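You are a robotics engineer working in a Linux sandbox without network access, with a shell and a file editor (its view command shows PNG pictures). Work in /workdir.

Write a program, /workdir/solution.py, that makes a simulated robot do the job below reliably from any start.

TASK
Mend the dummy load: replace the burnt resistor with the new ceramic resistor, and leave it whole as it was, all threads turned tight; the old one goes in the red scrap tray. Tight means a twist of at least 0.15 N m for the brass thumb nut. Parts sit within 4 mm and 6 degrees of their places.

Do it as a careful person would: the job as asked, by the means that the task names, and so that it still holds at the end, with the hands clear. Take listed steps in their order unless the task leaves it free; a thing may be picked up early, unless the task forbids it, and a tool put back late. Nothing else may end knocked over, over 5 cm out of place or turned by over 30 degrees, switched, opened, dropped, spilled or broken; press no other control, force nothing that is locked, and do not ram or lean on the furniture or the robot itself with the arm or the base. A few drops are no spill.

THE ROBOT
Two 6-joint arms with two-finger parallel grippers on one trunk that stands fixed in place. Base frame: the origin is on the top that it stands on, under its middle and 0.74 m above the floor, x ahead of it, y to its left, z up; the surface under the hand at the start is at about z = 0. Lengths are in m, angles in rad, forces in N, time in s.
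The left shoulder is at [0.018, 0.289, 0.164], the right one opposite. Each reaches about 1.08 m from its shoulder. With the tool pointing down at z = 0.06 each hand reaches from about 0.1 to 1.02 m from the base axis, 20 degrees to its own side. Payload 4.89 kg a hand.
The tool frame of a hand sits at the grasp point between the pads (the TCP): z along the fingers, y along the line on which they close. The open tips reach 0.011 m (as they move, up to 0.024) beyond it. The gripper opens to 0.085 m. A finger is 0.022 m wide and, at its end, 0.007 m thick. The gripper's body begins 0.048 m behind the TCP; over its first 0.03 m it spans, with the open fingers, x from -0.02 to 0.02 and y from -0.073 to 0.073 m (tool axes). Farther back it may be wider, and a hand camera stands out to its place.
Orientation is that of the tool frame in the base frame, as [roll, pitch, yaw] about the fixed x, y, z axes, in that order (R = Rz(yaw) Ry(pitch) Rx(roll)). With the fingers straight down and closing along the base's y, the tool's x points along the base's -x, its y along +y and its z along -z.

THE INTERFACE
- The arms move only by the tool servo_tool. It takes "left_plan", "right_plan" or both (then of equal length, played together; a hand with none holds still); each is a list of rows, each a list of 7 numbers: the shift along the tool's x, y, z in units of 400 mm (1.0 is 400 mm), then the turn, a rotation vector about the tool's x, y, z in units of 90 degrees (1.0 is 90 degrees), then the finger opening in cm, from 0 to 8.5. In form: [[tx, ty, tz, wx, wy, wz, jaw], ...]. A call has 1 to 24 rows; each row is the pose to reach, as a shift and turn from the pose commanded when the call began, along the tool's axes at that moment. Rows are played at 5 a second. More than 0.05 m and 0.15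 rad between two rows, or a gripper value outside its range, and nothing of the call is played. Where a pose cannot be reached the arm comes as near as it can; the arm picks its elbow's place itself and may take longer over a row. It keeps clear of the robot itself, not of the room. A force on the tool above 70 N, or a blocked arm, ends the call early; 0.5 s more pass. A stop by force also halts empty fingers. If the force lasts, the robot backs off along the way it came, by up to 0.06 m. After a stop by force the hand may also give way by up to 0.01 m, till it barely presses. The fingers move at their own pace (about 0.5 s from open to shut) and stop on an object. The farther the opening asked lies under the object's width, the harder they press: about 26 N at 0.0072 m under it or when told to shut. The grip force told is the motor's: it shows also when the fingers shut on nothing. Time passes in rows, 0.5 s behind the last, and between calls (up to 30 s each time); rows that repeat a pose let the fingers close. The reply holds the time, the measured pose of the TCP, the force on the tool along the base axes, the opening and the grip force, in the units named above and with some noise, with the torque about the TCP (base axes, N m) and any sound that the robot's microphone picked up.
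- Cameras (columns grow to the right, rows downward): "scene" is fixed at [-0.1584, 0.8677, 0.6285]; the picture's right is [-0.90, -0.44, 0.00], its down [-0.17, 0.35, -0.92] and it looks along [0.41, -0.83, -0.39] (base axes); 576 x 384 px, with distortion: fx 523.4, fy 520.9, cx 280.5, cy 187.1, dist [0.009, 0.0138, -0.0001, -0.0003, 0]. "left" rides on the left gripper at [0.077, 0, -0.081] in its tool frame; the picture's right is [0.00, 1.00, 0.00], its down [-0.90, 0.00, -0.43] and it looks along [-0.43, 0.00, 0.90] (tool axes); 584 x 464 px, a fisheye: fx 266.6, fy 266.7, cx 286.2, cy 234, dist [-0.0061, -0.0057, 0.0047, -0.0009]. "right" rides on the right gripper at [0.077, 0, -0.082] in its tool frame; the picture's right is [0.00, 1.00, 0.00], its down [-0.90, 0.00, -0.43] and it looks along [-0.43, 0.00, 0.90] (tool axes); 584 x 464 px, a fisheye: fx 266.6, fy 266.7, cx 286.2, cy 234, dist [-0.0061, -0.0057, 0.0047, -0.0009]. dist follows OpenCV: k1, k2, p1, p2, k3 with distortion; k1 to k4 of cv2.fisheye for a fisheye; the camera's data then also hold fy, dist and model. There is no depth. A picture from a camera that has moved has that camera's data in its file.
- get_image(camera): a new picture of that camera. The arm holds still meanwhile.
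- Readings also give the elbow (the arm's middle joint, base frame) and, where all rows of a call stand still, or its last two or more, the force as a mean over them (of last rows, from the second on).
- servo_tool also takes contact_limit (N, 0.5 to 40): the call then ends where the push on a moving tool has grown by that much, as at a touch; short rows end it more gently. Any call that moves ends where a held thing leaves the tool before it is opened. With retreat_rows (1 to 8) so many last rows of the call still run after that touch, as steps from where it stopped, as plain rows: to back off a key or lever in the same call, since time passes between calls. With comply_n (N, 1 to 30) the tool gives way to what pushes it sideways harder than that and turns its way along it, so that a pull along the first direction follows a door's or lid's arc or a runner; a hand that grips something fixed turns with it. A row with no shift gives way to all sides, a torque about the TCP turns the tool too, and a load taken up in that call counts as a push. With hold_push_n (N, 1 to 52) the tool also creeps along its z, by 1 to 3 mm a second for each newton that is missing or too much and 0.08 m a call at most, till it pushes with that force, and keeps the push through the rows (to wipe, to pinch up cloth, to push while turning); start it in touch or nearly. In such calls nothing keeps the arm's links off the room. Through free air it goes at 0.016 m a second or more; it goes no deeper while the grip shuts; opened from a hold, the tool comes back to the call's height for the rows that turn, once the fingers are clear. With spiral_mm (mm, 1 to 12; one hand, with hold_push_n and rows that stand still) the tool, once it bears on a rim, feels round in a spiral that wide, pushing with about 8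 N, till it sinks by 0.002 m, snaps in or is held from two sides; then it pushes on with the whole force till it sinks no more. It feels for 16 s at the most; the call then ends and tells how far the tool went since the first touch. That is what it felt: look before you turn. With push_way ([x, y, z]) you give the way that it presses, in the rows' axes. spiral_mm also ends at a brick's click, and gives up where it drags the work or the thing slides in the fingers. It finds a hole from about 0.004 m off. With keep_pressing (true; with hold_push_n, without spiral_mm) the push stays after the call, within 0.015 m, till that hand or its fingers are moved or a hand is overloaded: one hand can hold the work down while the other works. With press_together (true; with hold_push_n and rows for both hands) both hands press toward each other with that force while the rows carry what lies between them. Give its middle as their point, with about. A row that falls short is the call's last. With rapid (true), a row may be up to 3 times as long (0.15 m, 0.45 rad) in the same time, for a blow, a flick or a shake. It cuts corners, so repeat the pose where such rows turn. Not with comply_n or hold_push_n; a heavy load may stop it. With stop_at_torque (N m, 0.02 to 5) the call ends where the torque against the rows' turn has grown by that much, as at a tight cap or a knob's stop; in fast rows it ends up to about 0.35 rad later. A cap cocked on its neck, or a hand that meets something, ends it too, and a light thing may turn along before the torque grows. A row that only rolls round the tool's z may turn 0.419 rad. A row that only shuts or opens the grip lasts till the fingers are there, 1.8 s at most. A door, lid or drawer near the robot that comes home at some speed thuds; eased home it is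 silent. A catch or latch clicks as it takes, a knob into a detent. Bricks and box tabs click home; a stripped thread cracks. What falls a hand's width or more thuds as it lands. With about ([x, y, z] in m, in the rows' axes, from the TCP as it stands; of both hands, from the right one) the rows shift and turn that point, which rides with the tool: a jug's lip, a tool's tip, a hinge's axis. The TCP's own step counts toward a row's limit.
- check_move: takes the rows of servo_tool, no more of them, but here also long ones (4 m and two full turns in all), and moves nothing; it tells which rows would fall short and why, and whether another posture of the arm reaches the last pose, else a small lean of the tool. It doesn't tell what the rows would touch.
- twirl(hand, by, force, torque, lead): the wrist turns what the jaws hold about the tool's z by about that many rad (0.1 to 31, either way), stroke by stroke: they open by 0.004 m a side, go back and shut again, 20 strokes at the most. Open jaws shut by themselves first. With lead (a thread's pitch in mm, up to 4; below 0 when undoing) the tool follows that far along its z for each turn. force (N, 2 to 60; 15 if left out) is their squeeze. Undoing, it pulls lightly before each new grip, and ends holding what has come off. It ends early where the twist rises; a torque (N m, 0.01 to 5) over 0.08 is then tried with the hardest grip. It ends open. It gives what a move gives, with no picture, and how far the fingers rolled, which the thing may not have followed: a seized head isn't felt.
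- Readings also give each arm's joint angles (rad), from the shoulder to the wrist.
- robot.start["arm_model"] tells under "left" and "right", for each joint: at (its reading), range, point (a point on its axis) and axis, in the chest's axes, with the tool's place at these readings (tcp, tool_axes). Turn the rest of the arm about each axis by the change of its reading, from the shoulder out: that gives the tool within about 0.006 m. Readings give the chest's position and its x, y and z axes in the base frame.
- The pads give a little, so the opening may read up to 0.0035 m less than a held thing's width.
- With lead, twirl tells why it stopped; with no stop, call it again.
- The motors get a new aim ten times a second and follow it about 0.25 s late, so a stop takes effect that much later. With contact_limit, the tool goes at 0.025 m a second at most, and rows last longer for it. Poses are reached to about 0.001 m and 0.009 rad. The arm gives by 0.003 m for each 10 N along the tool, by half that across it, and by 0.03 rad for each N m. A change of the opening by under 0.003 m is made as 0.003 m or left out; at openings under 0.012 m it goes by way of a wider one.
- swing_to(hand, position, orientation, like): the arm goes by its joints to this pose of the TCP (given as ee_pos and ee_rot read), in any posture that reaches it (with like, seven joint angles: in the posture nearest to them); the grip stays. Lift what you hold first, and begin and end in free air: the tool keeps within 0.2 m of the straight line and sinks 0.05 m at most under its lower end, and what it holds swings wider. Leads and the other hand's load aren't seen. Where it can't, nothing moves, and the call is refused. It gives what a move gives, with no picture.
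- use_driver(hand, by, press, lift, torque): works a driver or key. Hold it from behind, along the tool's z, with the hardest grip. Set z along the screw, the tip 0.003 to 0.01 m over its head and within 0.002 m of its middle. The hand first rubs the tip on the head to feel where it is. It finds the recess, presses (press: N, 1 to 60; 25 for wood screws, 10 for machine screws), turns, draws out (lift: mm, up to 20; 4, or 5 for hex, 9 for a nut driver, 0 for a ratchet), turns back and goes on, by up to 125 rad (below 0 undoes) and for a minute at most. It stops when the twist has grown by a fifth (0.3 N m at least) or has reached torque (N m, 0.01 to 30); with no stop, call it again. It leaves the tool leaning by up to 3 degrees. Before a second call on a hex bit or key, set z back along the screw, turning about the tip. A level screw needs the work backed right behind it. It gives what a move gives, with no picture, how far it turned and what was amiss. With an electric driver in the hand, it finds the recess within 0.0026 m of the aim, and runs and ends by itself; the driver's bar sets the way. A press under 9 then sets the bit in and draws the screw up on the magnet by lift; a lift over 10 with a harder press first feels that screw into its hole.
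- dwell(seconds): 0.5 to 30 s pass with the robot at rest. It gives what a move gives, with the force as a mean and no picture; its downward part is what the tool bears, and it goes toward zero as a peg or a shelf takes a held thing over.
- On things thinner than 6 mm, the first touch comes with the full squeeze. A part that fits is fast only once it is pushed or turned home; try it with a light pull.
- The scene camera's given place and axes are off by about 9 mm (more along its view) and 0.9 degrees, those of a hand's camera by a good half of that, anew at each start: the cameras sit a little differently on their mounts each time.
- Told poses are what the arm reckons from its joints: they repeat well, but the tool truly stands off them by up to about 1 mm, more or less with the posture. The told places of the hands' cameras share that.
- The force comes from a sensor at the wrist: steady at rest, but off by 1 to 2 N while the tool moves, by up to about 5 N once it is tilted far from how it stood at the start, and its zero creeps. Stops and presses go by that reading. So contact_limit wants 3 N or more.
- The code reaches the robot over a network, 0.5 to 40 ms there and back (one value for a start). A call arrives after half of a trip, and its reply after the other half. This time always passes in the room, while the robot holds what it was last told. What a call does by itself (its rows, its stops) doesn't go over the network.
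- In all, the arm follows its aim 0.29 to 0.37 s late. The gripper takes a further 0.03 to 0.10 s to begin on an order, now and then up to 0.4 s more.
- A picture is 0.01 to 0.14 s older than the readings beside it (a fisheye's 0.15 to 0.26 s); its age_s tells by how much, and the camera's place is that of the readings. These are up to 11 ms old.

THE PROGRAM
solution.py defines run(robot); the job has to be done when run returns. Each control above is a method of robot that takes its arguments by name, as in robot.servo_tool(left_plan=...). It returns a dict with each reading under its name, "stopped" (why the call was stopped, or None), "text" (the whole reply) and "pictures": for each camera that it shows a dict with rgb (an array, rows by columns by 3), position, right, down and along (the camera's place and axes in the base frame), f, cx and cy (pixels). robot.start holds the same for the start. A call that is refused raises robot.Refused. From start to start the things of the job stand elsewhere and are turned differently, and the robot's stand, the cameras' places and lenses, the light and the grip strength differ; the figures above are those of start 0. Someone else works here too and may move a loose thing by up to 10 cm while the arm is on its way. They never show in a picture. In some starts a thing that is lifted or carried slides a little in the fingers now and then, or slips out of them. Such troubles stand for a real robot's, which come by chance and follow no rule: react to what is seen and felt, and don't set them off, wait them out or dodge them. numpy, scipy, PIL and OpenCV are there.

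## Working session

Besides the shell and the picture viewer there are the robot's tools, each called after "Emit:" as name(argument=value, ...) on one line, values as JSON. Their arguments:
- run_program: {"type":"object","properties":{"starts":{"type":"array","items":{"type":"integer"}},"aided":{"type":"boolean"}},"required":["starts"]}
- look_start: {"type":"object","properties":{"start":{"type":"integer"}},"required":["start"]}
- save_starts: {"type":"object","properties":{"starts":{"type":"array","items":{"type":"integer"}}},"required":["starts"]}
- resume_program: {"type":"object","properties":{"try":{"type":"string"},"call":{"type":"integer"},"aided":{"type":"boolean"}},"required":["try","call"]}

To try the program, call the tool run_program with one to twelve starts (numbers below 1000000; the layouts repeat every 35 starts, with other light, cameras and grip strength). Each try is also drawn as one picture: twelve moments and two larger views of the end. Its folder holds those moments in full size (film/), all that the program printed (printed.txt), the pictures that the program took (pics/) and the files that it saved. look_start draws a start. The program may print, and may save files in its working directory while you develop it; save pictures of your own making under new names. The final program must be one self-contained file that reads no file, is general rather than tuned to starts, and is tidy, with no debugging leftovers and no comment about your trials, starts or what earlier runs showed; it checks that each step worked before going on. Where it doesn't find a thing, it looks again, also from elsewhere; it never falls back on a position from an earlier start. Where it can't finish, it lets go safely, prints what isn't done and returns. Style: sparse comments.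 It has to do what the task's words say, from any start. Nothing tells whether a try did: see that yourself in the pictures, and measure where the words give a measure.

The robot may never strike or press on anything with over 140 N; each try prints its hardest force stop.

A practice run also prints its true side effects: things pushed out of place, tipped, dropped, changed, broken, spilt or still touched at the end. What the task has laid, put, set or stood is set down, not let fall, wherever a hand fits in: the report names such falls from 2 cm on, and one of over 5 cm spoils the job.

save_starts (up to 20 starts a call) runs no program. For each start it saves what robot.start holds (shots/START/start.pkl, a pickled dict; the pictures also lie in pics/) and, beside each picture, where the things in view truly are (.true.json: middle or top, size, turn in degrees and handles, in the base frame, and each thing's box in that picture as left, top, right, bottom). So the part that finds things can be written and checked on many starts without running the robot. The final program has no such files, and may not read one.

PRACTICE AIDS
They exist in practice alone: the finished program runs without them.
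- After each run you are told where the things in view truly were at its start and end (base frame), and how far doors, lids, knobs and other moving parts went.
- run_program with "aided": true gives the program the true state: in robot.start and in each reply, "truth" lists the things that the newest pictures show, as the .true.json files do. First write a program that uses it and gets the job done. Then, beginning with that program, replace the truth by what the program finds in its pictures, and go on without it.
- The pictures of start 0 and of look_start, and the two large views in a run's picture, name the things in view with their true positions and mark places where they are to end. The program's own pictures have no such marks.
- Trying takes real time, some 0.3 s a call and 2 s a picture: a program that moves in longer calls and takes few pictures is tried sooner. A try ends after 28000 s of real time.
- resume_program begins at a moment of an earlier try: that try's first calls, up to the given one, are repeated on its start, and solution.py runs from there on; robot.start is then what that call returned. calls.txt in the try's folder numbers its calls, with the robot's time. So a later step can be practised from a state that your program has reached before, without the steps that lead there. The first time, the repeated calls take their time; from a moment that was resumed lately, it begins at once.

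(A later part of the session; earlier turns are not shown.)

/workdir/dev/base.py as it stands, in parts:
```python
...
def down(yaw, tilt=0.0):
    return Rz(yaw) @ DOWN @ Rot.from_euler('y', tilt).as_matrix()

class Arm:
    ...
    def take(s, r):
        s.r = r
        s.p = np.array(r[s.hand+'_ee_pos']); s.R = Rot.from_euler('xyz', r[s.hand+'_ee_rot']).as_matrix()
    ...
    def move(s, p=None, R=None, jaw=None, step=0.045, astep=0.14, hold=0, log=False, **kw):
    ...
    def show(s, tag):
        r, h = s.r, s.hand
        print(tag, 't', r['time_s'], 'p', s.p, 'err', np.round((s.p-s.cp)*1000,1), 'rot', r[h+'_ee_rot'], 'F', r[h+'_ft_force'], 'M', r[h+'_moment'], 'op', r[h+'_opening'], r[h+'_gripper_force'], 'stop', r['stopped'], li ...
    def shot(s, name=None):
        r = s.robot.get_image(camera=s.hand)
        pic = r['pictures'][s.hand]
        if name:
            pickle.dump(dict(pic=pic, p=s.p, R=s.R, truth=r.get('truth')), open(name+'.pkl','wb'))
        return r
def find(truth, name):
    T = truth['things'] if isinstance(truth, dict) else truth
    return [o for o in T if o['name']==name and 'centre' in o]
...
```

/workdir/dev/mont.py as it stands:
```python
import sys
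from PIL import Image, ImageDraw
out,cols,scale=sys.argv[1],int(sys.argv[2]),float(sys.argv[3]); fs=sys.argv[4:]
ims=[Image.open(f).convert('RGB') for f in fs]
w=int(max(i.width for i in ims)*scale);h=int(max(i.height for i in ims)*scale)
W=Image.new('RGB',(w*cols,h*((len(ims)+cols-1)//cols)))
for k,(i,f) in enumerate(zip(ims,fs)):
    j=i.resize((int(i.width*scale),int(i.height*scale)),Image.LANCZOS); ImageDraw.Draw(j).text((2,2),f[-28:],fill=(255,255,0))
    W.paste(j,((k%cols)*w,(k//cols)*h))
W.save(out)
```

Emit:
resume_program(try="007_start0", call=115, aided=true)

```text
start 0: the program ran to its end; ended at 251 s after 57 calls; force stops 0; side effects: none; picture: runs/008_start0/film.png
truly, at the start (base frame, m): ceramic resistor middle [0.438, -0.095, 0.019], turned 76.0 degrees; grey vented hood middle [0.33, 0.03, 0.057], turned -90.0 degrees; brass thumb nut middle [0.33, 0.094, 0.079], turned -90.0 degrees; brass thumb nut middle [0.33, -0.034, 0.079], turned -90.0 degrees; red scrap tray top [0.255, -0.185, 0.014], turned -90.0 degrees; dummy load leaflet middle [0.583, -0.036, 0.133], turned -92.0 degrees; finned heat sink middle [0.329, 0.021, 0.049], turned -90.0 degrees; green job board middle [0.32, 0.03, 0.012], turned -90.0 degrees; red scrap tray middle [0.255, -0.185, 0.022], turned -90.0 degrees
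truly, at the end (base frame, m): ceramic resistor middle [0.33, 0.066, 0.051], turned -90.0 degrees; ceramic resistor middle [0.33, 0.029, 0.051], turned -90.0 degrees; ceramic resistor middle [0.33, -0.009, 0.068], turned 90.0 degrees; orange clamp bar middle [0.23, -0.039, 0.015], turned -90.0 degrees; grey vented hood middle [0.231, 0.13, 0.025], turned -90.0 degrees; brass thumb nut middle [0.391, 0.229, 0.017], turned -73.0 degrees; brass thumb nut middle [0.329, 0.231, 0.017], turned -46.0 degrees; burnt resistor middle [0.329, -0.009, 0.051], turned -90.0 degrees; red scrap tray top [0.255, -0.185, 0.014], turned -90.0 degrees; finned heat sink middle [0.329, 0.02, 0.049], turned -90.0 degrees; green job board middle [0.32, 0.03, 0.012], turned -90.0 degrees; red scrap tray middle [0.255, -0.185, 0.022], turned -90.0 degrees; dummy load leaflet middle [0.583, -0.036, 0.133], turned -92.0 degrees
21, 0.002, 3.136] F [-4.3, 4.6, 15.0] M [-0.37, -0.03, -0.1] op 0.0329 0.0 stop None []
move t 221.1 p [ 0.33   -0.0081  0.0762] err [ 0.  -0.1  4.2] rot [-3.132, 0.007, 3.136] F [-2.6, 4.8, 11.5] M [-0.36, -0.06, -0.08] op 0.0252 13.5 stop None []
move t 222.8 p [ 0.3304 -0.0088  0.0822] err [ 0.4 -0.8  0.2] rot [3.14, 0.004, 3.136] F [0.1, 1.3, 1.2] M [-0.11, -0.02, -0.02] op 0.0 15.9 stop None []
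move t 223.8 p [ 0.33   -0.0084  0.1313] err [ 0.  -0.4 -0.7] rot [-3.142, 0.005, 3.136] F [-0.6, 0.9, -0.8] M [-0.11, -0.1, -0.03] op 0.0 20.5 stop stopped in row 2 (left hand): the held thing left the tool; the commanded pose is now the measured one []
move t 226.6 p [ 0.2548 -0.1848  0.0504] err [-0.2  0.2  0.4] rot [3.14, 0.005, 3.136] F [-0.2, 0.8, 0.1] M [-0.1, -0.05, 0.0] op 0.0 20.2 stop None []
move t 228.3 p [ 0.2544 -0.185   0.0371] err [-0.6  0.  17.1] rot [-3.141, 0.005, 3.138] F [-0.4, 0.2, 1.1] M [-0.13, -0.08, -0.02] op 0.0 20.3 stop stopped in row 6 (left hand): the force on the tool changed by as much as was asked; the commanded pose now lies on the row's line, as far along as the tool got []
move t 241.4 p [ 0.4391 -0.0953  0.0404] err [ 1.1 -0.3  0.4] rot [3.14, 0.0, 2.896] F [-0.6, 0.9, 0.3] M [-0.11, -0.11, -0.01] op 0.0324 0.0 stop None []
move t 243.1 p [ 0.4391 -0.0952  0.0404] err [ 1.1 -0.2  0.4] rot [3.14, 0.0, 2.896] F [-0.5, 0.7, 0.6] M [-0.09, -0.1, -0.01] op 0.0161 25.8 stop None []
move t 247.6 p [ 0.3311 -0.0086  0.0891] err [ 1.1 -0.6 29.1] rot [3.14, 0.002, -3.14] F [-0.8, 1.3, 2.9] M [-0.09, -0.03, -0.01] op 0.0161 26.0 stop stopped in row 2 (left hand): the force on the tool changed by as much as was asked; the commanded pose now lies on the row's line, as far along as the tool got []
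   T {'name': 'ceramic resistor', 'centre': [0.33, 0.066, 0.05], 'size': [0.016, 0.04, 0.017], 'yaw': -90.0, 'tilt': 0, 'foot_top_z': [0.042, 0.059]}
   T {'name': 'ceramic resistor', 'centre': [0.33, 0.029, 0.05], 'size': [0.016, 0.04, 0.017], 'yaw': -90.0, 'tilt': 0, 'foot_top_z': [0.042, 0.059]}
   T {'name': 'ceramic resistor', 'centre': [0.33, -0.009, 0.067], 'size': [0.016, 0.04, 0.017], 'yaw': 90.0, 'tilt': 0, 'foot_top_z': [0.059, 0.076]}
   T {'name': 'orange clamp bar', 'centre': [0.23, -0.039, 0.015], 'size': [0.144, 0.016, 0.009], 'yaw': -90.0, 'tilt': 0, 'foot_top_z': [0.01, 0.019]}
   T {'name': 'burnt resistor', 'centre': [0.329, -0.009, 0.05], 'size': [0.016, 0.04, 0.017], 'yaw': -90.0, 'tilt': 0, 'foot_top_z': [0.042, 0.059]}
```

```bash
cd /workdir/runs/008_start0; cut -c1-170 printed.txt | grep -v '   T' | head -7; cd pics; ls *left.png | tr '\n' ' '; python3 /workdir/dev/mont.py /workdir/pics/m.png 3 1.0 $(ls *left.png | grep -v 000_| sed -n '2,7p;13,15p')
```

```text
move t 198.7 p [0.3299 0.0296 0.0856] err [-0.1 -0.4  0.1] rot [-3.141, 0.0, 1.567] F [-0.3, 1.0, 0.4] M [-0.12, -0.06, 0.0] op 0.0316 0.1 stop None []
move t 200.0 p [0.33   0.0297 0.0854] err [ 0.  -0.3 -0.1] rot [-3.141, 0.0, 1.567] F [-0.4, 1.1, 0.3] M [-0.14, -0.08, 0.0] op 0.0161 25.3 stop None []
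move t 203.3 p [0.3302 0.0295 0.1357] err [ 0.2 -0.5  0.2] rot [-3.141, 0.0, 1.567] F [-0.3, 0.5, -1.0] M [-0.05, -0.08, -0.03] op 0.0161 25.3 stop None []
move t 205.7 p [ 0.2299 -0.0395  0.045 ] err [-0.1  0.5 -0. ] rot [-3.141, 0.0, 1.567] F [-0.1, 0.5, -0.2] M [-0.06, -0.03, 0.01] op 0.0161 26.2 stop None []
move t 207.2 p [ 0.2298 -0.0393  0.0362] err [-0.2  0.7 16.2] rot [-3.141, 0.0, 1.567] F [-0.3, 0.9, 0.4] M [-0.15, -0.07, -0.01] op 0.0161 25.6 stop stopped in row 5 (le
move t 215.2 p [ 0.3303 -0.0088  0.0792] err [ 0.3 -0.8  7.2] rot [-3.121, 0.002, 3.136] F [-4.3, 4.6, 15.0] M [-0.37, -0.03, -0.1] op 0.0329 0.0 stop None []
move t 221.1 p [ 0.33   -0.0081  0.0762] err [ 0.  -0.1  4.2] rot [-3.132, 0.007, 3.136] F [-2.6, 4.8, 11.5] M [-0.36, -0.06, -0.08] op 0.0252 13.5 stop None []
145_left.png 148_left.png 150_left.png 156_left.png 159_left.png 161_left.png 163_left.png 165_left.png 168_left.png 172_left.png 176_left.png 178_left.png 181_left.png 184_left.png 186_left.png 188_left.png 190_left.png 192_left.png 196_left.png 198_left.png 201_left.png 202_left.png 
```

View /workdir/pics/m.png

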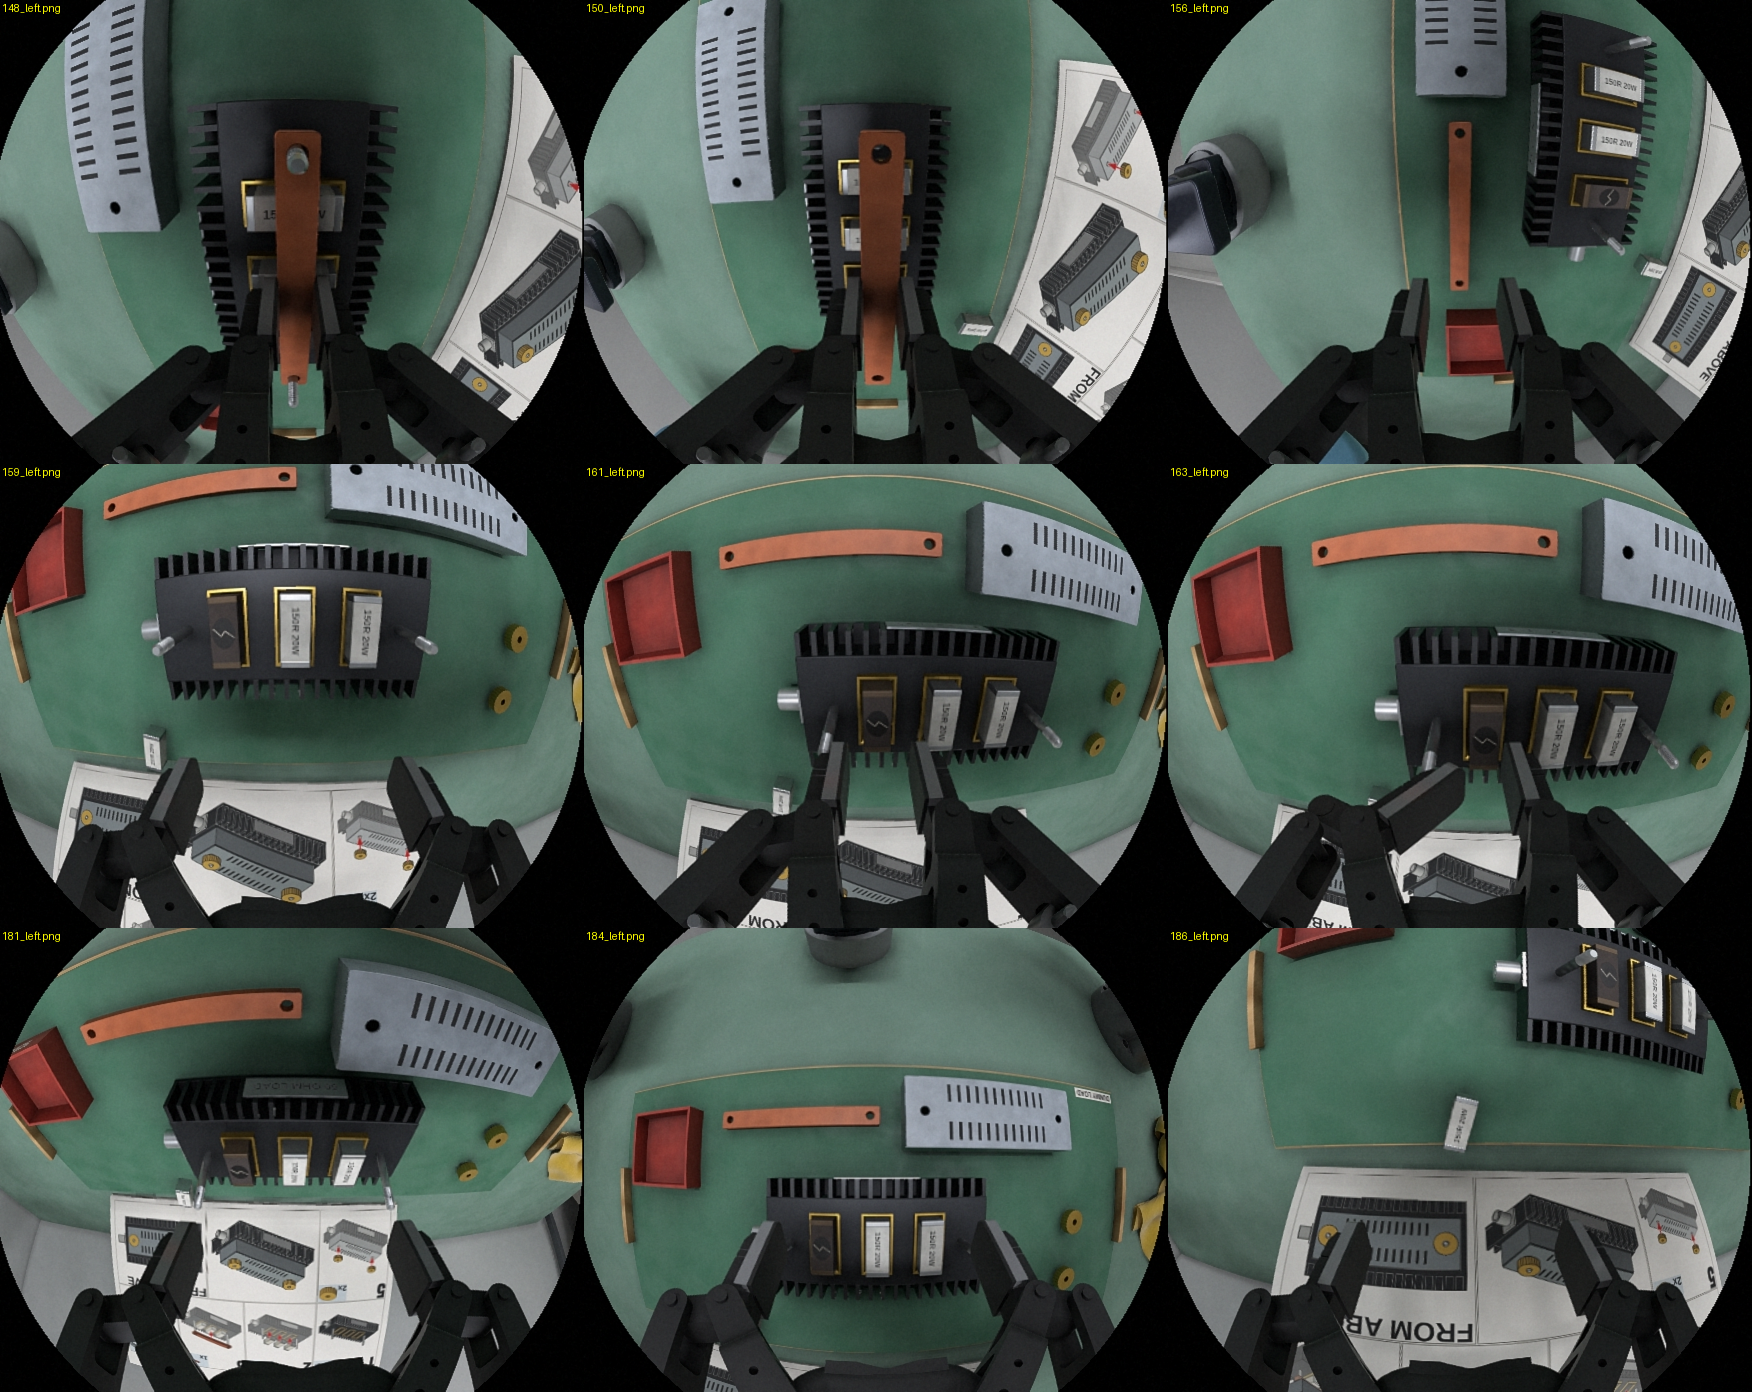

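```bash
cd /workdir; cat > dev/cam.py <<'E'
import numpy as np, cv2, pickle, json
from scipy.spatial.transform import Rotation as Rot
from PIL import Image
def load(run, n):
    d=json.load(open(f'/workdir/runs/{run}/pics/{n:03d}_left.json')); d['rgb']=np.array(Image.open(f'/workdir/runs/{run}/pics/{n:03d}_left.png').convert('RGB')); return d
def pose(pic, off):
    R=np.array([pic['right'],pic['down'],pic['along']]).T
    u,_,v=np.linalg.svd(R); R=u@v
    return np.array(pic['position'])+R@off[:3], R@Rot.from_rotvec(off[3:]).as_matrix()
def proj(pic, off, P):
    t,R=pose(pic,off); q=(P-t)@R
    r=np.hypot(q[...,0],q[...,1])+1e-12; th=np.arctan2(r,q[...,2]); k=pic['dist']; t2=th*th
    s=th*(1+t2*(k[0]+t2*(k[1]+t2*(k[2]+t2*k[3]))))/r
    return np.stack([pic['cx']+pic['f']*s*q[...,0], pic['cy']+pic['fy']*s*q[...,1]],-1)
def rect(pic, off, c, z, hx, hy, res):
    xs=np.arange(-hx,hx+1e-9,res); ys=np.arange(-hy,hy+1e-9,res)
    P=np.stack(np.broadcast_arrays(c[0]+xs[:,None],c[1]+ys[None,:],z),-1)
    uv=proj(pic,off,P).astype(np.float32)
    return cv2.remap(pic['rgb'],uv[...,0],uv[...,1],cv2.INTER_CUBIC)
def grid(im,hx,hy,res,step=0.01):
    im=im.copy()
    for k in range(-30,31):
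        x=int(round((hy+k*step)/res)); y=int(round((hx+k*step)/res))
        if 0<=x<im.shape[1]: im[:8,x]=(255,0,0); im[-8:,x]=(255,0,0); cv2.putText(im,str(k*int(step*1000)),(x-8,20),0,0.35,(255,255,0))
        if 0<=y<im.shape[0]: im[y,:8]=(255,0,0); im[y,-8:]=(255,0,0); cv2.putText(im,str(k*int(step*1000)),(10,y+4),0,0.35,(255,255,0))
    return im
E
cat > dev/t1.py <<'E'
from cam import *
off=np.zeros(6)
ims=[grid(rect(load('007_start0',n),off,[0.33,0.03],0.072,0.04,0.09,0.00015),0.04,0.09,0.00015) for n in (114,116)]
Image.fromarray(np.vstack(ims)).save('/workdir/pics/m.png')
E
cd dev; python3 t1.py
```

```text
(no output)
```

View /workdir/pics/m.png

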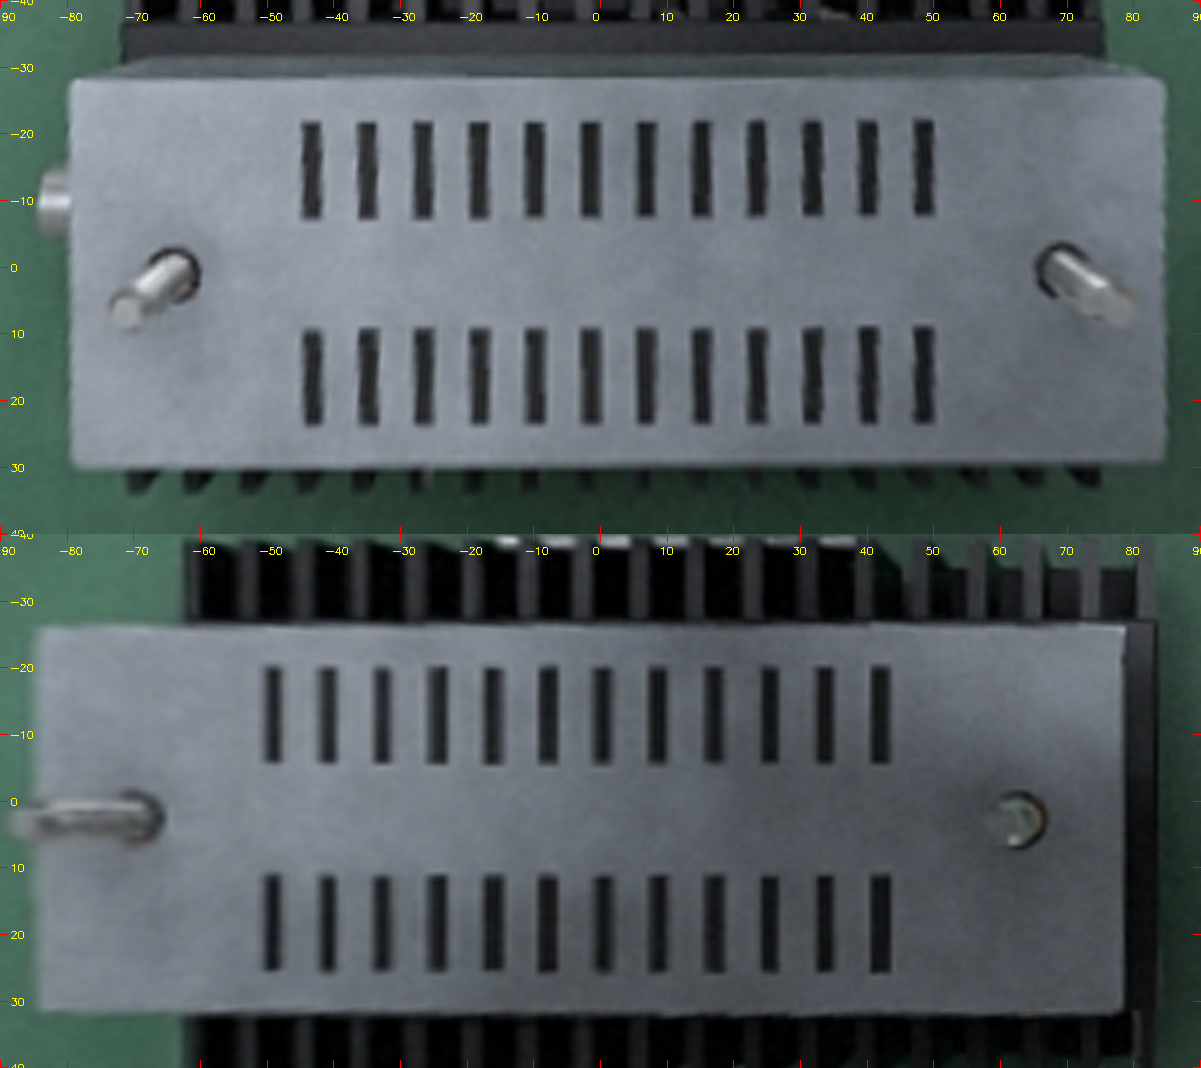

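```bash
cd /workdir/dev; cat > t2.py <<'E'
from cam import *
from scipy.optimize import least_squares
def seg(a,b,step=0.003,trim=0.0008):
    a,b=np.array(a,float),np.array(b,float); L=np.linalg.norm(b-a); t=(b-a)/L
    n=max(1,int((L-2*trim)/step)); s=trim+(np.arange(n)+0.5)*(L-2*trim)/n
    return np.hstack([a+s[:,None]*t,np.tile(t,(n,1))])
def rectangle(cx,cy,hx,hy,z,**k):
    c=[(cx-hx,cy-hy,z),(cx+hx,cy-hy,z),(cx+hx,cy+hy,z),(cx-hx,cy+hy,z)]
    return np.vstack([seg(c[i],c[(i+1)%4],**k) for i in range(4)])
slots=np.vstack([rectangle(sx,-0.044+0.008*i,0.007,0.0015,0.072) for i in range(12) for sx in(-0.015,0.015)])
def measure(pic,off,E,k):
    g=cv2.cvtColor(pic['rgb'],cv2.COLOR_RGB2GRAY).astype(np.float32)
    uv=proj(pic,off,E[:,:3]); no=np.cross(E[:,3:],[0,0,1]); t=proj(pic,off,E[:,:3]+1e-4*E[:,3:])-uv; o=proj(pic,off,E[:,:3]+1e-4*no)-uv
    n=np.stack([t[:,1],-t[:,0]],1); n/=np.linalg.norm(n,axis=1)[:,None]; n*=np.sign((n*o).sum(1))[:,None]
    s=np.arange(-k-1,k+1.01,0.25); q=(uv[:,None]+s[None,:,None]*n[:,None]).astype(np.float32)
    pr=cv2.remap(g,q[...,0],q[...,1],cv2.INTER_CUBIC); d=pr[:,4:]-pr[:,:-4]; s=s[2:-2]
    i=d[:,2:-2].argmax(1)+2; r=np.arange(len(i)); a,b,c=d[r,i-2],d[r,i],d[r,i+2]
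    sub=np.clip(0.5*(a-c)/(a-2*b+c-1e-9),-1,1)*0.5
    return uv+(s[i]+sub)[:,None]*n,n,b>6
def place(E,x):
    R=Rot.from_euler('z',x[3]).as_matrix(); return np.hstack([E[:,:3]@R.T+[0.33+x[0],0.03+x[1],x[2]],E[:,3:]@R.T])
if __name__=='__main__':
    pics=[load('004_start0',3),load('004_start0',5),load('004_start0',8),load('007_start0',114),load('007_start0',116),load('007_start0',118)]
    x=np.array([0,0,0,0,-0.003,-0.003,0.005,0,0,0.])
    x[4:7]=pose(pics[1],np.zeros(6))[1].T@[-0.001,-0.003,-0.006]
    for it,k in enumerate([3,3,2,2,1.5,1.5,1.5]):
        M=[measure(p,x[4:],place(slots,x),k) for p in pics]
        def f(x): 
            E=place(slots,x); return np.concatenate([((proj(p,x[4:],E[:,:3])-m[0])*m[1]).sum(1)[m[2]] for p,m in zip(pics,M)])
        s=least_squares(f,x,loss='cauchy',f_scale=0.5,x_scale=[1e-3]*3+[1e-2]+[1e-3]*3+[1e-2]*3); x=s.x
        print(np.round(x*1000,2),np.median(np.abs(s.fun)),len(s.fun))
    np.save('off0.npy',x[4:])
    for p,m in zip(pics,M):
        g=lambda y:((proj(p,x[4:],place(slots,y)[:,:3])-m[0])*m[1]).sum(1)[m[2]]
        s=least_squares(g,x[:4],loss='cauchy',f_scale=0.5,x_scale=1e-3); print(np.round(s.x*1000,2),np.median(np.abs(s.fun)))
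E
python3 t2.py
cat > t1.py <<'E'
from cam import *
off=np.load('off0.npy'); r=0.00015
ims=[grid(rect(load(a,n),off,[0.33,y],z,hx,0.09,r),hx,0.09,r) for a,n,z,hx,y in (('004_start0',5,0.086,0.017,0.03),('007_start0',135,0.068,0.013,0.03),('008_start0',159,0.059,0.026,0.03),('008_start0',159,0.042,0.055,0.03))]
Image.fromarray(np.vstack(ims)).save('/workdir/pics/m.png')
E
python3 t1.py
```

```text
[  -1.45   -0.6  -292.2    -1.22   -4.32 -129.18  269.23   -6.12   -1.18
    3.3 ] 0.3153506555940347 1376
[  -1.47   -0.6  -309.17   -3.43   -4.18 -136.71  284.67   -8.24   -2.16
    5.45] 0.3001172007511971 1440
[  -1.47   -0.59 -308.47   -3.51   -4.19 -136.42  284.05   -8.25   -2.12
    5.46] 0.2976741648250034 1440
[  -1.47   -0.6  -309.15   -3.51   -4.18 -136.7   284.66   -8.24   -2.17
    5.5 ] 0.3006135771873985 1440
[  -1.43   -0.65 -321.44   -4.19   -4.03 -141.91  295.79   -8.12   -3.04
    5.97] 0.3076600480434944 1440
[  -1.46   -0.62 -314.48   -3.86   -4.11 -138.96  289.49   -8.19   -2.58
    5.71] 0.30430767179703455 1440
[  -1.45   -0.63 -317.67   -3.93   -4.08 -140.32  292.37   -8.17   -2.75
    5.8 ] 0.30335598527818386 1440
[  -2.12   -0.71 -317.82   -3.01] 0.16805846668498947
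[-1.3800e+00 -2.7000e-01 -3.1819e+02 -2.8400e+00] 0.19809368080671827
[  -1.04   -0.95 -318.38   -3.76] 0.18271940640103834
[  -1.11   -1.76 -317.67   -4.12] 0.16687391338845758
[  -1.52   -0.62 -317.5    -6.02] 0.21338318823216543
[  -1.43   -0.4  -317.43   -3.57] 0.1741236500412011
```

View /workdir/pics/m.png

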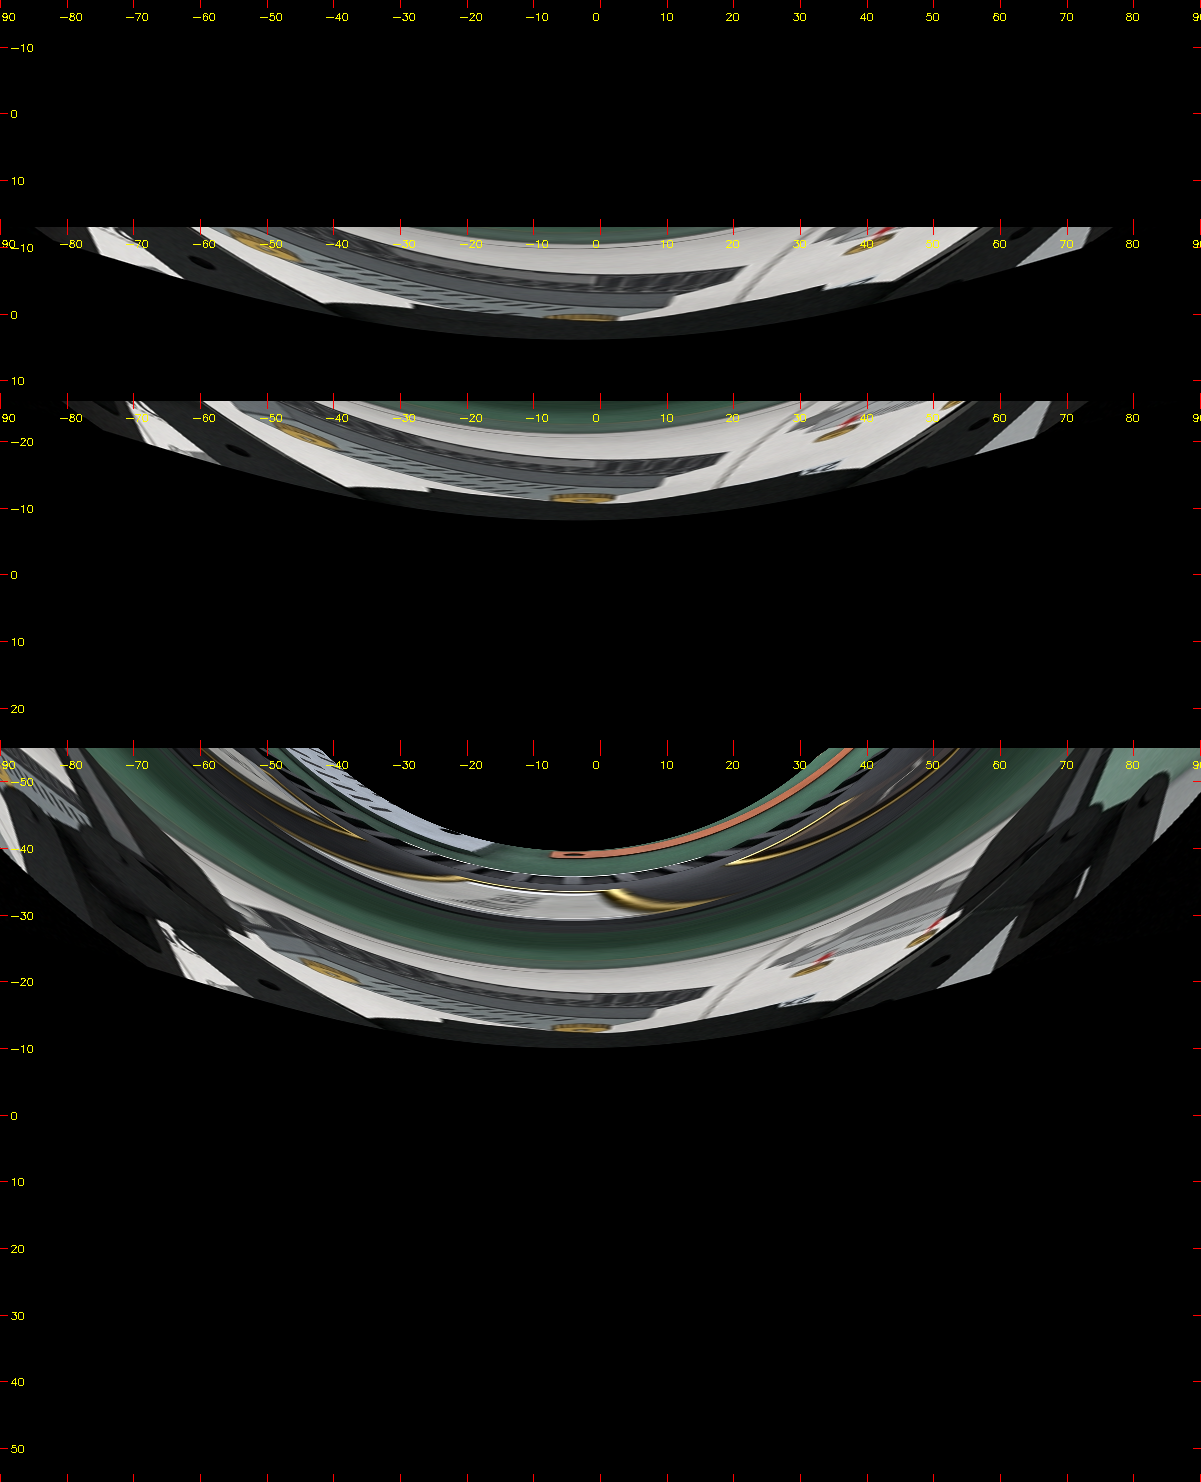

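```bash
cd /workdir; cat > dev/e1.py <<'E'
def run(robot):
    L = Arm(robot,'left')
    h = np.array(find(robot.start['truth'],'grey vented hood')[0]['centre']); h[2]=0
    L.move([L.p[0],L.p[1],0.36])
    V=[((0.04,0,0.30),0,0),((0.06,0,0.13),0,0),((0.0,0,0.13),0,0),((0.0,0,0.12),0,-0.45),((0.06,0,0.16),0,0.35),((0,0,0.13),-90,0),((0,-0.06,0.12),-90,0),((-0.06,0,0.13),-180,0),((0.0,0,0.13),-60,0),((0,0,0.13),90,0),((0,0.06,0.12),90,0),((0,0.064,0.115),0,0),((0,-0.064,0.115),0,0)]
    for i,(d,y,t) in enumerate(V):
        r=L.move(h+d,down(np.radians(y)*0.999,t))
        L.take(robot.dwell(seconds=0.5)); L.show('v'); L.shot('v%02d'%i)
    for j in (0,1.6,2.4,3.4,4.0,5.0,5.6,7.0,8.5):
        L.move(h+(-0.05,0.2,0.10),jaw=j); L.take(robot.dwell(seconds=0.5)); L.show('j'); L.shot('j%02d'%(j*10))
E
cat dev/base.py dev/e1.py > solution.py
```

```text
(no output)
```

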